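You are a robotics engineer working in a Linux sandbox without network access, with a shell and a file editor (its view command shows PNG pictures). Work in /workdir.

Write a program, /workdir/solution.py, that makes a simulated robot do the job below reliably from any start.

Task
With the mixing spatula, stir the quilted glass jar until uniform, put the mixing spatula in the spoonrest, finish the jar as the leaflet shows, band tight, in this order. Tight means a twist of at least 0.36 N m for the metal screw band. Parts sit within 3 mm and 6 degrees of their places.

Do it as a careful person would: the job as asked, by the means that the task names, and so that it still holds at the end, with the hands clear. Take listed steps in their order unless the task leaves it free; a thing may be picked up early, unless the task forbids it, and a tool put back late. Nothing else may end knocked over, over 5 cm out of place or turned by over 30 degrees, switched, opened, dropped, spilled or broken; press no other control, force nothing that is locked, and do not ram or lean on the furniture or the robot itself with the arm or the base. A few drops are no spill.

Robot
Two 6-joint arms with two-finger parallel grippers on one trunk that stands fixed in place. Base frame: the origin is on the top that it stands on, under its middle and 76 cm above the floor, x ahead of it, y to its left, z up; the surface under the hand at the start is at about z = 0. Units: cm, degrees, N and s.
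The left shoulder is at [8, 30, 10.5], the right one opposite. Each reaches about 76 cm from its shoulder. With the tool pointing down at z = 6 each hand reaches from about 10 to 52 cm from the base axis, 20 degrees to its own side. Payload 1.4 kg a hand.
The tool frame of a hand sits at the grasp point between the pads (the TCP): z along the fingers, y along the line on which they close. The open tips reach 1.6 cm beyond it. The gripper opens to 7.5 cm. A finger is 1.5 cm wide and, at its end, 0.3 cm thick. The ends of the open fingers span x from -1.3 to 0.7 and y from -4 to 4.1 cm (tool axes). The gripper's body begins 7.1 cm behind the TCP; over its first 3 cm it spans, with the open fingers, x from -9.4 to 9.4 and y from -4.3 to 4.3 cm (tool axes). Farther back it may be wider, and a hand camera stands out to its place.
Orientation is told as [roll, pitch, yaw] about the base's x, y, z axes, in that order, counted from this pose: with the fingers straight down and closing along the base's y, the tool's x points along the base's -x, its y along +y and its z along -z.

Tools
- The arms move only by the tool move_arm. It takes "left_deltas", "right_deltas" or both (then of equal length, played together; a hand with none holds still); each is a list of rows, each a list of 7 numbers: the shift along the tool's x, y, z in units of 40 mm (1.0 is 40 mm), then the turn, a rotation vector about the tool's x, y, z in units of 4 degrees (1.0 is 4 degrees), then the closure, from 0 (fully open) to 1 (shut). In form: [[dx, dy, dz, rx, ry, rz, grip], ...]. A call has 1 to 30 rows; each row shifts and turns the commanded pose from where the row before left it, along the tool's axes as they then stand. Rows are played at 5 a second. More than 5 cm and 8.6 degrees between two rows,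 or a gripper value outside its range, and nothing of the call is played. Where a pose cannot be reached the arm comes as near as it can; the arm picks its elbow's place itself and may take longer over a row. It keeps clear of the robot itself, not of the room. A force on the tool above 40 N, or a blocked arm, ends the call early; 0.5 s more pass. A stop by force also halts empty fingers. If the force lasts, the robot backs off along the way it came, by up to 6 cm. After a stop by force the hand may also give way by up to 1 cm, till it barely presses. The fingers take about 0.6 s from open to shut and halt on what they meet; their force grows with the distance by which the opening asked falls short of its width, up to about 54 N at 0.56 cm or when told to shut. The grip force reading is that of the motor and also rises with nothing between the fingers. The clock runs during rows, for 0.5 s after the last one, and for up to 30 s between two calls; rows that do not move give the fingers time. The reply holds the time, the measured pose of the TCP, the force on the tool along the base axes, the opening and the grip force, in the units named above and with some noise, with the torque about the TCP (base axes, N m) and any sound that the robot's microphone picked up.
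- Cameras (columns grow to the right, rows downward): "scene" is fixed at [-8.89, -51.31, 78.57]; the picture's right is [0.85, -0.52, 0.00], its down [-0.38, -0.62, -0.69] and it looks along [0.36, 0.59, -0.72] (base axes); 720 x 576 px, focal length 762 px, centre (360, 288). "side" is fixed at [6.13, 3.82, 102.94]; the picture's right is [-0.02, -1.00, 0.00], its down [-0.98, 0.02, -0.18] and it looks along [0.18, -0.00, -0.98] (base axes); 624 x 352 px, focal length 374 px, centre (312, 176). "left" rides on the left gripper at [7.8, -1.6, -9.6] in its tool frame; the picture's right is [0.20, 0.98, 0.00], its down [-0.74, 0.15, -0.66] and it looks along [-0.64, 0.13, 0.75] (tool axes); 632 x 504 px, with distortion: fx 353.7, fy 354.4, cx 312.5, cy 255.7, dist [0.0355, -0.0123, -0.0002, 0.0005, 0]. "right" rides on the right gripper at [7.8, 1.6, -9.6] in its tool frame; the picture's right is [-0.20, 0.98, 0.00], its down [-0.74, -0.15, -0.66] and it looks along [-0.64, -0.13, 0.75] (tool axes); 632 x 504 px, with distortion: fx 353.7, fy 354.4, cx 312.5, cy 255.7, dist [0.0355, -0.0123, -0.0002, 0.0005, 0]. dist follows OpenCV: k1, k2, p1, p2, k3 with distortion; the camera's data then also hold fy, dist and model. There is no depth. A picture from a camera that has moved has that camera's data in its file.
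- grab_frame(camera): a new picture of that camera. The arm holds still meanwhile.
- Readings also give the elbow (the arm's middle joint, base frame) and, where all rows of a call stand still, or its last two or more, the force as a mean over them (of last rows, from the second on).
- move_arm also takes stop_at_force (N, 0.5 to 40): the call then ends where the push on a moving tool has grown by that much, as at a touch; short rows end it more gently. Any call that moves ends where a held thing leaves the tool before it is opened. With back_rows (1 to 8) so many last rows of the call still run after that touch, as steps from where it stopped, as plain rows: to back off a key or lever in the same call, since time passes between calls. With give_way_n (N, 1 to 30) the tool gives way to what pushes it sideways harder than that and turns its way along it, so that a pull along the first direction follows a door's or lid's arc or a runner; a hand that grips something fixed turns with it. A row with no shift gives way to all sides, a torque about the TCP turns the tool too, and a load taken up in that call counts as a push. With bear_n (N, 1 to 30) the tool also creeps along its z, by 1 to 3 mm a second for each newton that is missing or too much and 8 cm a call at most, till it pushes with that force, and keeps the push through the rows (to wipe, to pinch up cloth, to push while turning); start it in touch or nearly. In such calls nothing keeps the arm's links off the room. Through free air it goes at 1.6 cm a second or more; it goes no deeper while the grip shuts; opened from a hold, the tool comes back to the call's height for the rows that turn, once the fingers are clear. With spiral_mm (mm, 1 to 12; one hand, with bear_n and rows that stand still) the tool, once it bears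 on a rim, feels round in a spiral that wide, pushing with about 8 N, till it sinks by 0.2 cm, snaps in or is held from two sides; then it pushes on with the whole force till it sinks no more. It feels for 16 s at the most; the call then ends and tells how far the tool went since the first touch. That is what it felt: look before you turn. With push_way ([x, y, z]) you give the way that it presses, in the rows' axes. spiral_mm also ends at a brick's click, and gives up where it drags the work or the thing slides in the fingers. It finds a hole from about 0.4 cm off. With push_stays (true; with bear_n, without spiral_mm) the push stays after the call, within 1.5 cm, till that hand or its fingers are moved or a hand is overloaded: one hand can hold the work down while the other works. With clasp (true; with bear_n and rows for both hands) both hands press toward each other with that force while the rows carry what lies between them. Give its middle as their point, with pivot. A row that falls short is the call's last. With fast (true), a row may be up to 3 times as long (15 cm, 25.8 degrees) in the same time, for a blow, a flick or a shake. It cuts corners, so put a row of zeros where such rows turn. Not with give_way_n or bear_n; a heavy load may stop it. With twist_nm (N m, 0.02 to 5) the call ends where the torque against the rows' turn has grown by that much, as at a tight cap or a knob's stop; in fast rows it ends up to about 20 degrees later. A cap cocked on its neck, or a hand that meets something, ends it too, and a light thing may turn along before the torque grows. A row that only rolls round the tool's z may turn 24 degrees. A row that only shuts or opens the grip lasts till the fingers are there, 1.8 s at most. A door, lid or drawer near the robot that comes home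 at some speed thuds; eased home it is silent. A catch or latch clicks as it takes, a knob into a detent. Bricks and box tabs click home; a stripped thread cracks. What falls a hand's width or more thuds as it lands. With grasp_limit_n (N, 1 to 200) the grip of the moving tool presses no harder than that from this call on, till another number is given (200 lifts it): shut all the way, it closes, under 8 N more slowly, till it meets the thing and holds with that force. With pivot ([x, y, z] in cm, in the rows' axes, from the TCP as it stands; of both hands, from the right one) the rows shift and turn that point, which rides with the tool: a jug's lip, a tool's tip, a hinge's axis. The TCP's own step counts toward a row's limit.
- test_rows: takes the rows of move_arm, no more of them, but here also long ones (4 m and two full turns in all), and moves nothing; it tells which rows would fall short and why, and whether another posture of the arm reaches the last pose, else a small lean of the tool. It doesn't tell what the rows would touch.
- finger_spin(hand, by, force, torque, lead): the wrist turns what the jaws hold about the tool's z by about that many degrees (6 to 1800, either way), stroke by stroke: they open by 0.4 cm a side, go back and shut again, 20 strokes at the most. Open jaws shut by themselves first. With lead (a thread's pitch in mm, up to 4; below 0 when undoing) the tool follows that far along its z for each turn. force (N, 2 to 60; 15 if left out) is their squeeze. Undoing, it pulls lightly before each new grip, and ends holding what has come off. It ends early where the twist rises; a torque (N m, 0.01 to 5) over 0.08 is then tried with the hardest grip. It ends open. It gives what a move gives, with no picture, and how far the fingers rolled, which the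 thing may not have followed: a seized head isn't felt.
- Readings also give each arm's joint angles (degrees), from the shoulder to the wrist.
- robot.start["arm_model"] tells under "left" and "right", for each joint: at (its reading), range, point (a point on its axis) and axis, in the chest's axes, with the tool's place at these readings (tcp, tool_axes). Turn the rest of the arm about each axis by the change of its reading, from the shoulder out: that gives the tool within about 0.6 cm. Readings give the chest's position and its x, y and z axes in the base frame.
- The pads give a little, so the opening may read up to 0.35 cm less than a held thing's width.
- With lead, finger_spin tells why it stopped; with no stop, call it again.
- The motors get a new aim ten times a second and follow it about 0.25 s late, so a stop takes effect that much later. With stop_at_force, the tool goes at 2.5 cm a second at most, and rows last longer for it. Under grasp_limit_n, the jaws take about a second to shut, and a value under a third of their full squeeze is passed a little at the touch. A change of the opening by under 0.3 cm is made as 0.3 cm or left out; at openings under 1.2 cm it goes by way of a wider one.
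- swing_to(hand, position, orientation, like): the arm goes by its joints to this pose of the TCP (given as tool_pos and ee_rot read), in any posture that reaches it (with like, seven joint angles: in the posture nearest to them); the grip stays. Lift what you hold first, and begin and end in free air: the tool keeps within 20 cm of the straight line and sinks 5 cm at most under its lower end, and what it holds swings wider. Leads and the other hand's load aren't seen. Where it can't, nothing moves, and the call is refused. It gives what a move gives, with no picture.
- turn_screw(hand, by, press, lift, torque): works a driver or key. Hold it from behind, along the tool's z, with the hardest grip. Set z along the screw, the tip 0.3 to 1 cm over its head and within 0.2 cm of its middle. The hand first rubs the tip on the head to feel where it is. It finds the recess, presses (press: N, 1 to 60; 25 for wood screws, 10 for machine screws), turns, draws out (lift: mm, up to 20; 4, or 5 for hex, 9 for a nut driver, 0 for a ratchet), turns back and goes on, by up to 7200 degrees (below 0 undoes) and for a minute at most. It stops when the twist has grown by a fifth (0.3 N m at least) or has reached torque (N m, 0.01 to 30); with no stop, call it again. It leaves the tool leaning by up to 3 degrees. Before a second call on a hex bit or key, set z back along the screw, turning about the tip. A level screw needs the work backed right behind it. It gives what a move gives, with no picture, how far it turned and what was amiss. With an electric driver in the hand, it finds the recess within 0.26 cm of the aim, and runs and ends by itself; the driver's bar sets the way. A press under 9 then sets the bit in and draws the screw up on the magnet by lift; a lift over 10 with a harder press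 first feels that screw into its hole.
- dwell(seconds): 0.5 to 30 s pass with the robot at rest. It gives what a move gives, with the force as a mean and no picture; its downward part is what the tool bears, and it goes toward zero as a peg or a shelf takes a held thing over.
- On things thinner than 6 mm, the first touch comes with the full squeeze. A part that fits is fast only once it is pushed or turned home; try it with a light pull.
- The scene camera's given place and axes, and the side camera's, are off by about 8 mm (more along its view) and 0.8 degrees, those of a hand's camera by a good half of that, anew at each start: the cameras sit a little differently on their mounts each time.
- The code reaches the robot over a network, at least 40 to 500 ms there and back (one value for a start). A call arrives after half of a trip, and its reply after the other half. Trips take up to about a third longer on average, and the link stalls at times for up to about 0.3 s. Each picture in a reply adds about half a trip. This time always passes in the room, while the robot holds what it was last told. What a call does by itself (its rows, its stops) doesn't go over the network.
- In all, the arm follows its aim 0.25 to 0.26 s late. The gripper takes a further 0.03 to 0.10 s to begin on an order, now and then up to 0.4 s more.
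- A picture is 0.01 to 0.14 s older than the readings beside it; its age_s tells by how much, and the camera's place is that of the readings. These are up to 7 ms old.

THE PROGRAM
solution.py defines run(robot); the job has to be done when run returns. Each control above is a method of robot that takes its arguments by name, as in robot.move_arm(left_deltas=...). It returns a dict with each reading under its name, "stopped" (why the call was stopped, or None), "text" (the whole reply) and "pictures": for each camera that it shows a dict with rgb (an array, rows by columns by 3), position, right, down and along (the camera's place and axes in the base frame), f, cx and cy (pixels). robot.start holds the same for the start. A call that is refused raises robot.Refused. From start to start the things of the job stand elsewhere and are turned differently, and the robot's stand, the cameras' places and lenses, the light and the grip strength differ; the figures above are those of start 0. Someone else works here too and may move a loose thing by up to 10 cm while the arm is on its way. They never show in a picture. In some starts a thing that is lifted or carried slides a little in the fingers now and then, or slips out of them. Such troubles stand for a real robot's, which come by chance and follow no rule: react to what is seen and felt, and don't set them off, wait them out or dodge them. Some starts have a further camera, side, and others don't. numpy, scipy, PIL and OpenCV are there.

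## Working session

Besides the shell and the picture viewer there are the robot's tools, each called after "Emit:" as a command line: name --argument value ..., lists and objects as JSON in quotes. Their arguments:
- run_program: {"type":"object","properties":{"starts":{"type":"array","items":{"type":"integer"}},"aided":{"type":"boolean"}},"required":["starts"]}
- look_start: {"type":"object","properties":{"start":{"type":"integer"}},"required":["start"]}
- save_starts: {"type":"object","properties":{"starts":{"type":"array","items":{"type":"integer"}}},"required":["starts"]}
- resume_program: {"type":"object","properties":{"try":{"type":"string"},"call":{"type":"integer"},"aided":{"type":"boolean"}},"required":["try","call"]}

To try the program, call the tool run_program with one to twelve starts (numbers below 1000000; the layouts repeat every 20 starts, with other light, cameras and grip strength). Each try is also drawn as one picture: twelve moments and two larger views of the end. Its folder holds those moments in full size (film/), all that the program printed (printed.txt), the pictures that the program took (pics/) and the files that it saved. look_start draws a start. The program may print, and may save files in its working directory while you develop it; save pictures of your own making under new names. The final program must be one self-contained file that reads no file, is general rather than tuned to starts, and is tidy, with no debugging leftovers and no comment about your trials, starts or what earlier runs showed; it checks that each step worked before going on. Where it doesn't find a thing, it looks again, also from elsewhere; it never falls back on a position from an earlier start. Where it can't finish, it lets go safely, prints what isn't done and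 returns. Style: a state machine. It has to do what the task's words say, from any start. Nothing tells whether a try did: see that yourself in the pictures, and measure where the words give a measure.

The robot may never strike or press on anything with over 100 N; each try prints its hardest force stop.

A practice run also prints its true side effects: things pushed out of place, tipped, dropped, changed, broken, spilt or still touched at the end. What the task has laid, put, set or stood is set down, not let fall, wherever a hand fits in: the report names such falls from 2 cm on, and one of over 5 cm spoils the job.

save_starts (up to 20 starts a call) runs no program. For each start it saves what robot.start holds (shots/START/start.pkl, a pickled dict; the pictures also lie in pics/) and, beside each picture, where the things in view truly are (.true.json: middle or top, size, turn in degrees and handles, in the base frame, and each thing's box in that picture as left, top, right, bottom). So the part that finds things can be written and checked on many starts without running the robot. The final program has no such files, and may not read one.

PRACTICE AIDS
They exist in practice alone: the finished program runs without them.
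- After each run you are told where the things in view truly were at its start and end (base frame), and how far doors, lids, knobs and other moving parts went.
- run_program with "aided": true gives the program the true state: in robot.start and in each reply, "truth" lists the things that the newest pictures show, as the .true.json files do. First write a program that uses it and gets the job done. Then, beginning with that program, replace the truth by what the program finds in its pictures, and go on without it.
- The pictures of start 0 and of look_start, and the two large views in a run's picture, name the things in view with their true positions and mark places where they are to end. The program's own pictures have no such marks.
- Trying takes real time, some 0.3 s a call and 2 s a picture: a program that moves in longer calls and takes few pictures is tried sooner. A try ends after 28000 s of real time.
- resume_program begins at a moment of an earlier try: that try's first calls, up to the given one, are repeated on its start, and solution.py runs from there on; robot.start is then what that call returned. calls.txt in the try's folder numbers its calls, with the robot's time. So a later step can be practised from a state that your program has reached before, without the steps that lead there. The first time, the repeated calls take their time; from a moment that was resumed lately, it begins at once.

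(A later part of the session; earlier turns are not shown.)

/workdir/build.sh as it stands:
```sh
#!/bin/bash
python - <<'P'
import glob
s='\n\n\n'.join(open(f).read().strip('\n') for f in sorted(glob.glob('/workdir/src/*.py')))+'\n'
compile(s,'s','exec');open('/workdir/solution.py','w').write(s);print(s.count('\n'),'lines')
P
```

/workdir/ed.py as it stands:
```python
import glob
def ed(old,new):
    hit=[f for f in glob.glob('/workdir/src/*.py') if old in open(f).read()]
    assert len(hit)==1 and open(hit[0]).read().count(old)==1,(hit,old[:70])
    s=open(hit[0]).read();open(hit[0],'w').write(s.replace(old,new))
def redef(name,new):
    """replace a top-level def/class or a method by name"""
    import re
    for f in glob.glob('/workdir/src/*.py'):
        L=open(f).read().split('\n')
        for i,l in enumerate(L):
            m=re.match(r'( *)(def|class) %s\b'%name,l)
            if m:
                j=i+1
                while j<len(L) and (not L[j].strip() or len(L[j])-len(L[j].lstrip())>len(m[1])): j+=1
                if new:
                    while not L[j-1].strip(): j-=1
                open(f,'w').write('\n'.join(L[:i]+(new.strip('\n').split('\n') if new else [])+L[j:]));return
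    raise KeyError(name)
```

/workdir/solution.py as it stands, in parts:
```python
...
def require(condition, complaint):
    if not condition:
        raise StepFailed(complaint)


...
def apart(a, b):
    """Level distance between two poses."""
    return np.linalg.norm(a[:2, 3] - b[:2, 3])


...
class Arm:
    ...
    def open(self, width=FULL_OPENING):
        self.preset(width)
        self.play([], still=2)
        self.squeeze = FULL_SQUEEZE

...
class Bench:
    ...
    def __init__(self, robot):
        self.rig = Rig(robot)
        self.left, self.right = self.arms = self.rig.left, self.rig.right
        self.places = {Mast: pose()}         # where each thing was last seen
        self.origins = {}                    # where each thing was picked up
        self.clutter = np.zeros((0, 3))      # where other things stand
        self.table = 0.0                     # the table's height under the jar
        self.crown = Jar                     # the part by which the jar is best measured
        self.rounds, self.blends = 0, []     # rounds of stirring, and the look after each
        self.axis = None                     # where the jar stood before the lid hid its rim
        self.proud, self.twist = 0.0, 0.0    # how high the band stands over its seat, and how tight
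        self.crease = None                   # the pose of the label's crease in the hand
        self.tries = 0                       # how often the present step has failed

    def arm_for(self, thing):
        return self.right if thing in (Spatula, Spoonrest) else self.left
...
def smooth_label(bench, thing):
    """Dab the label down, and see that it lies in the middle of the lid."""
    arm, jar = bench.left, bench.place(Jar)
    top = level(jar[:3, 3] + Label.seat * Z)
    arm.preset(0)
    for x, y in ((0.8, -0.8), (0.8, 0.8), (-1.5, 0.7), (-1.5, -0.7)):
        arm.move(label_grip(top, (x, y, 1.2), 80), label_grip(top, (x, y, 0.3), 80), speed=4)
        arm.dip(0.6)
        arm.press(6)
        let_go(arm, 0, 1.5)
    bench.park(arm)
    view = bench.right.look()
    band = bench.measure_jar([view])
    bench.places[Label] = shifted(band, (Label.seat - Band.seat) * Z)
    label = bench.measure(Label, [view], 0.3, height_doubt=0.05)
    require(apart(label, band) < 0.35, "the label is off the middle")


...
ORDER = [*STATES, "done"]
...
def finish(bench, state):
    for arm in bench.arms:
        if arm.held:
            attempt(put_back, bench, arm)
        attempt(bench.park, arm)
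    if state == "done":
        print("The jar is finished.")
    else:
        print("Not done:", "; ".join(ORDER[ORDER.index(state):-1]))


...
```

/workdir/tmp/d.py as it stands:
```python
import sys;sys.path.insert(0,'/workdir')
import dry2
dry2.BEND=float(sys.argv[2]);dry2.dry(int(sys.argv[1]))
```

```bash
cd /workdir && cat src/h_stir.py
```

```text
# ---------------------------------------------------------------- stirring

SWIRLS = (4, -4, 4, -4)              # the turns of one round
ROUNDS = (3, 5)                      # at least and at most
SWEEP = (1.9, 2.7)                   # how far the blade swings edgewise and flat on


def handy(bench, tool, spare):
    """Whether the right hand can hold the spatula so, and also that much nearer to the robot."""
    arm = bench.right
    tools = [shifted(tool, -spare * direction(yaw)) for yaw in (0, arm.bearing_of(tool))]
    return (bench.room_for(arm, Spatula, tool)[0] > 1
            and arm.margin(shifted(tool, 5 * Z), tool, *tools) > 4
            and arm.may_go(shifted(tool, 4 * Z), *tools))


def roomy_spot(bench, lying, grasp):
    """The nearest bare spot to which a grasp brings the spatula, with room for the proper one."""
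    def bare(spot):
        line = apply(spot, np.linspace(-Spatula.tip, Spatula.tip, 12))
        gaps = [other.distance(frame, line).min() for other, frame in bench.places.items()]
        return min(*gaps, *Spatula.distance(spot, bench.clutter)) > 2

    spots = [level((x, y, lying[2, 3]), yaw)
             for x in range(23, 34, 2) for y in range(-26, 0, 2) for yaw in range(-60, 21, 10)]
    spots.sort(key=lambda spot: apart(spot, lying) + gap(spot, lying)[1] / 10)
    return next((spot for spot in spots if bare(spot) and handy(bench, spot @ grasp, 0.5)
                 and handy(bench, spot @ Spatula.grasp, 2.5)), lying)


def take_spatula(bench, thing):
    """Take the spatula by its handle; where that lies too near the robot, move it out first."""
    arm = bench.right
    if not arm.held and not handy(bench, bench.place(Spatula) @ Spatula.grasp, 0.8):
        pick_up(bench, Spatula, Spatula.middle_grasps)
        bench.origins[Spatula] = roomy_spot(bench, bench.origins[Spatula], inverse(arm.hold))
        arm.askew = True
    take(bench, Spatula)


def side_views(bench):
    """Two pictures of the jar from the side, by the left hand."""
    arm, jar = bench.left, bench.place(Jar)
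    yaws = arm.bearing_of(jar) + np.array([27, -33])
    postures = [arm.posture(pose(jar[:3, 3] + 13 * Z - 12 * direction(yaw), hand_turn(yaw, 33)))
                for yaw in yaws]
    views = []
    for posture in sorted(postures, key=lambda posture: np.abs(posture - arm.goal).max()):
        arm.travel(posture)
        views.append(arm.look())
    bench.measure_jar(views)
    return views


def upright_spatula(bench, height):
    """The hand's pose that holds the spatula on the jar's axis, its tip at a height."""
    arm, jar = bench.right, bench.places[Jar]
    rotation = turn((arm.bearing_of(jar) - 120) * Z) @ turn(90 * Y)
    return pose(jar[:3, 3] + height * Z, rotation) @ pose(-Spatula.tip) @ inverse(arm.hold)


def side_grip(centre, yaw, back=0.0):
    """The left hand's pose on the jar's neck or band, from the side."""
    return pose(centre - back * direction(yaw), hand_turn(yaw, 68)) @ pose(-0.8 * Z)


def side_yaw(bench):
    """The heading of the left hand in that grip; it leaves room for the right one."""
    return bench.right.bearing_of(bench.place(Jar)) - 83


def hold_neck(bench):
    """Take the jar by its neck in the left hand, and press it on the table."""
    arm, yaw = bench.left, side_yaw(bench)
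    neck = bench.places[Jar][:3, 3] + 9.3 * Z
    arm.move(side_grip(neck + Z, yaw, 7), side_grip(neck, yaw, 3))
    arm.move(side_grip(neck, yaw), speed=3)
    arm.shut()
    require(abs(arm.opening - Jar.neck) < 0.25, "the left hand missed the jar's neck")
    arm.press(8, 0.8 * Z)


def tint(view, yaw):
    """How brown the top of the contents is, on the near side of the jar in the left hand."""
    outward = np.array([-direction(yaw + angle) for angle in range(-50, 50)])
    points = apply(view.tool, 0.8 * Z) + 2.75 * outward - np.arange(2.2, 4.8, 0.05)[:, None, None] * Z
    red, _, blue = sample(view.rgb, view.project(points)).mean((0, 1))
    return np.log(red / blue)


def swirl(arm, turns):
    """Run the blade out to the jar's wall, round it and back; the wrist stays as it is."""
    angles = np.linspace(0, 2 * np.pi * abs(turns), 7 * abs(turns) + 1)
    ramp = np.minimum(1, np.minimum(angles, angles[::-1]) / 3)
    path = ramp[:, None] * SWEEP * np.c_[np.cos(angles), np.sign(turns) * np.sin(angles)]
    path = path @ (arm.target @ arm.hold)[:3, 1:3].T
    levers = np.radians(arm.levers(arm.goal, apply(arm.hold, Spatula.tip)))[:3]
    arm.play(arm.goal + np.c_[path @ np.linalg.inv(levers), 0 * path])


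def blended(tints):
    """Whether the stirring is done: another round has changed nothing."""
    rounds = len(tints) - 1
    return rounds >= ROUNDS[1] or (rounds >= ROUNDS[0] and tints[-2] - tints[-1] < 0.02)


def stir(bench, thing):
    """Hold the jar and stir in rounds, both ways, looking at it and at the blade after each."""
    left, right = bench.arms
    yaw = side_yaw(bench)
    right.travel(bench.overhand(upright_spatula(bench, 12)))
    bench.measure_held(right, side_views(bench), (0.4, 0.3, 0.5, 0, 4, 2))
    hold_neck(bench)
    right.move(upright_spatula(bench, 11), speed=5, still=1)
    while True:
        view = left.look()
        bench.blends[bench.rounds:] = [tint(view, yaw)]
        if blended(bench.blends):
            break
        bench.measure_held(right, [view], (0.25, 0.05, 0.1, 0, 4, 0))
        right.move(upright_spatula(bench, 11), upright_spatula(bench, 1.35), speed=6)
        for turns in SWIRLS:
            swirl(right, turns)
        bench.rounds += 1
        right.move(upright_spatula(bench, 11), speed=6, still=1)
    left.press(0, left.push_point)
    left.open()
    left.shift(-5 * direction(yaw))


def lay_spatula(bench, thing):
    """Lay the spatula along the middle of the spoonrest."""
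    arm = bench.right
    bench.park(bench.left)
    bench.place(Spoonrest)
    floor = pose(1.45 * Z)
    grasp = bench.best_grasp(arm, Spoonrest, [floor @ inverse(arm.hold)])
    arm.travel(arm.posture(over(arm, bench.places[Spoonrest] @ grasp, 6)))
    view = arm.look()
    rest = bench.measure(Spoonrest, [view])
    bench.measure_held(arm, [view], (0.3, 0.1, 0.2, 0, 2, 1))
    lying = inverse(rest) @ set_down(bench, arm, rest @ floor)
    ends = apply(lying, [Spatula.tip, -Spatula.tip])
    require((np.abs(ends[:, :2]) < (10.2, 2.6)).all(), "the spatula is not inside the spoonrest")
```

```bash
cd /workdir && cat src/i_close.py
```

```text
# ---------------------------------------------------------------- lid and band

TIGHT = 0.55                         # the 0.36 asked for, and what the readings may be off by
STROKE = 63                          # the hands meet if the left one turns much farther


def come_to_jar(bench, yaw, aside, spread):
    """Carry the left hand's load beside the jar, and measure both from there."""
    arm, jar = bench.left, bench.place(Jar)
    arm.travel(arm.posture(level(jar[:3, 3] + 13 * Z + aside, yaw) @ arm.held.grasp))
    views = [arm.look()]
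    bench.measure_held(arm, views, spread)
    return bench.measure_jar(views)


def lay_lid(bench, thing):
    """Lay the lid on the jar's rim."""
    arm = bench.left
    bench.park(bench.right)
    yaw = arm.bearing_of(bench.place(Jar)) + 45
    jar = come_to_jar(bench, yaw, 7 * direction(yaw + 65), (0.3, 0.1, 0.2, 2, 4, 0))
    place = level(jar[:3, 3] + Lid.seat * Z, yaw)
    arm.move(shifted(place, 2.5 * Z) @ inverse(arm.hold), speed=6)
    arm.land(shifted(place, 0.5 * Z) @ inverse(arm.hold), 1.2, arm.hold[:3, 3])
    bench.places[Lid] = place
    let_go(arm, FULL_OPENING, 2)
    lid = bench.measure(Lid, [arm.look()])
    require(apart(lid, place) < 1.2, "the lid is not on the jar")
    bench.crown, bench.table = Lid, lid[2, 3] - Lid.seat
    bench.places[Jar], bench.axis = bench.foot(lid), bench.foot(jar)[:3, 3]


def nudge_lid(bench, offset):
    """Push a lid that overhangs the neck back, with the side of the shut fingers."""
    def tool(radius, height):
        return tips_at(bench.axis + radius * unit(offset) + height * Z, rotation)

    arm, outside = bench.left, np.linalg.norm(offset) + 4.6
    bearing = arm.bearing_of(pose(bench.axis))
    rotation = hand_turn(bearing + (heading(offset) - bearing) % 180 - 90)
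    arm.preset(0)
    arm.travel(arm.posture(tool(outside, 12.4)))
    arm.move(tool(outside, 9.5), tool(3.6, 9.5), tool(4.6, 9.5), tool(4.6, 12.4), speed=3)


def lid_offset(bench, rotation):
    """Hover over the lid with open fingers, and see how far it lies off the jar's axis."""
    arm, jar = bench.left, bench.place(Jar)
    arm.preset()
    arm.travel(arm.posture(tips_at(jar[:3, 3] + 12.4 * Z, rotation)))
    bench.measure_jar([arm.look()])
    if apart(bench.places[Jar], pose(bench.axis)) > 1.6:
        bench.axis = bench.places[Jar][:3, 3]
    return bench.places[Jar][:3, 3] - bench.axis


def centre_lid(bench, thing):
    """Bring the lid flush with the neck: the fingers close up to both, from two sides."""
    arm, leeway = bench.left, 0.28 + 0.07 * bench.tries
    if arm.held:
        put_back(bench, arm)
    for angle in (45, -45):
        rotation = hand_turn(arm.bearing_of(bench.place(Jar)) + angle)
        offset = lid_offset(bench, rotation)
        if abs(offset @ rotation[:, 1]) > 0.35:
            nudge_lid(bench, offset)
            offset = lid_offset(bench, rotation)
        short = arm.land(tips_at(bench.axis + offset / 2 + (Lid.seat - 1.15) * Z, rotation), 1.9)
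        require(short < 0.55, "the fingers did not get down beside the lid")
        arm.open(Lid.width + 0.2)
        let_go(arm, FULL_OPENING, 3)
        require(abs(lid_offset(bench, rotation) @ rotation[:, 1]) < leeway, "the lid has slid aside")


def start_band(bench, thing):
    """Put the band over the lid and press it onto the start of its thread."""
    arm = bench.left
    bench.park(bench.right)
    yaw, side = arm.bearing_of(bench.place(Jar)) + 85, (0, 180, -85)[bench.tries % 3]
    come_to_jar(bench, yaw, 7 * direction(yaw + 55), (0.3, 0.1, 0.2, 2, 3, 0))
    rim = level(bench.places[Jar][:3, 3] + Lid.seat * Z, yaw + side)
    require(hook(arm, rim, 3.45, 19, -side) > 0.28, "the band did not go over the lid")
    arm.press(12, arm.hold[:3, 3])
    bench.crown, bench.proud = Band, 0.6
    let_go(arm, FULL_OPENING, 3)


def hold_jar(bench, yaw):
    """Take the jar's body in the right hand, which points along yaw."""
    def tool(back, up=0.0):
        place = bench.places[Jar][:3, 3] + (5.4 + up) * Z - (1.3 + back) * direction(yaw)
        return pose(place, hand_turn(yaw - 180, -48))

    arm = bench.right
    arm.preset()
    arm.travel(bench.overhand(tool(6, 7)))
    bench.measure_jar([arm.look()])
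    arm.move(tool(4), speed=8)
    arm.move(tool(0), speed=4)
    arm.shut()
    require(abs(arm.opening - Jar.width) < 0.35, "the right hand missed the jar")


def twist_band(bench, band, yaw):
    """One stroke on the band, in shorter steps as it gets tight; gives its middle as felt."""
    def felt():
        across = left.pose[:3, 1] * (1, 1, 0)
        return band + across * (across @ (apply(left.pose, 0.8 * Z) - band))

    left, right = bench.arms
    left.move(side_grip(band, yaw, 3))
    left.move(side_grip(band, yaw), speed=3)
    left.shut()
    require(abs(left.opening - Band.width) < 0.2, "the left hand missed the band")
    band, angle = felt(), 0
    if bench.proud > 0.5:
        left.press(4, 0.8 * Z)
    while angle < STROKE and bench.twist < TIGHT:
        angle = min(STROKE, angle + (13 if bench.twist < 0.2 else 4))
        left.move(side_grip(band, yaw - angle), speed=4, still=2)
        bench.twist = max(bench.twist, (left.torque[2] - right.torque[2]) / 2)
    bench.proud = max(0, bench.proud - Band.pitch * angle / 360)
    if left.push:
        left.press(0, 0.8 * Z)
    band = felt()
    left.open()
    left.move(side_grip(band, yaw - angle), side_grip(band, yaw - angle, 3), speed=4)
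    return band


def tighten_band(bench, thing):
    """Hold the jar with one hand and turn the band with the other till it is tight."""
    left, right = bench.arms
    jar, yaw = bench.place(Jar), side_yaw(bench)
    left.preset()
    left.travel(left.posture(tips_at(jar[:3, 3] + 13 * Z, hand_turn(left.bearing_of(jar) + 45))))
    bench.measure_jar([left.look()])
    band = bench.places[Jar][:3, 3] + (Band.seat + 1.1) * Z
    left.travel(left.posture(side_grip(band + 6 * Z, yaw, 6)))
    hold_jar(bench, yaw + 146)
    for _ in range(14):
        if bench.twist < TIGHT:
            band = twist_band(bench, band, yaw)
    left.shift(4 * Z - 3 * left.pose[:3, 2], speed=8)
    right.open()
    right.shift(-6 * direction(yaw + 146), speed=4)
    require(bench.twist >= TIGHT, "the band does not get tight")
    require(bench.proud < 0.25, "the band binds before it is down")
```

```bash
cd /workdir && python - <<'E'
from ed import *
ed('''    require(apart(label, band) < 0.35, "the label is off the middle")
''','''    if apart(label, band) > 0.35:
        bench.flaws.append("centre the label, which sticks off the middle")
''')
ed('''        self.tries = 0                       # how often the present step has failed
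''','''        self.tries = 0                       # how often the present step has failed
        self.flaws = []                      # what went wrong and cannot be mended
''')
ed('''    if state == "done":
        print("The jar is finished.")
    else:
        print("Not done:", "; ".join(ORDER[ORDER.index(state):-1]))
''','''    undone = bench.flaws + ORDER[ORDER.index(state):-1]
    print("Not done: " + "; ".join(undone) if undone else "The jar is finished.")
''')
E
./build.sh && python tmp/d.py 3 60 | tail -3 && cp solution.py tmp/sol_063.py && cp -r src tmp/src_063 && python -c "
import ast;ast.parse(open('solution.py').read())" && (python -m pyflakes solution.py || true)
```

```text
1915 lines
3 {} t 563 calls 234 stir/hands -0.1@swirl:98; tighten band/joint 0.8@tighten_band:139; tighten band/spatula 0.6@hold_jar:98; tighten band/hands -0.0@twist_band:112; take label/collar 0.0@hold_board:32; stick label on/joint 0.5@stick_label:110; take collar/vial 0.6@pick_up:22
python3.13: No module named pyflakes
```

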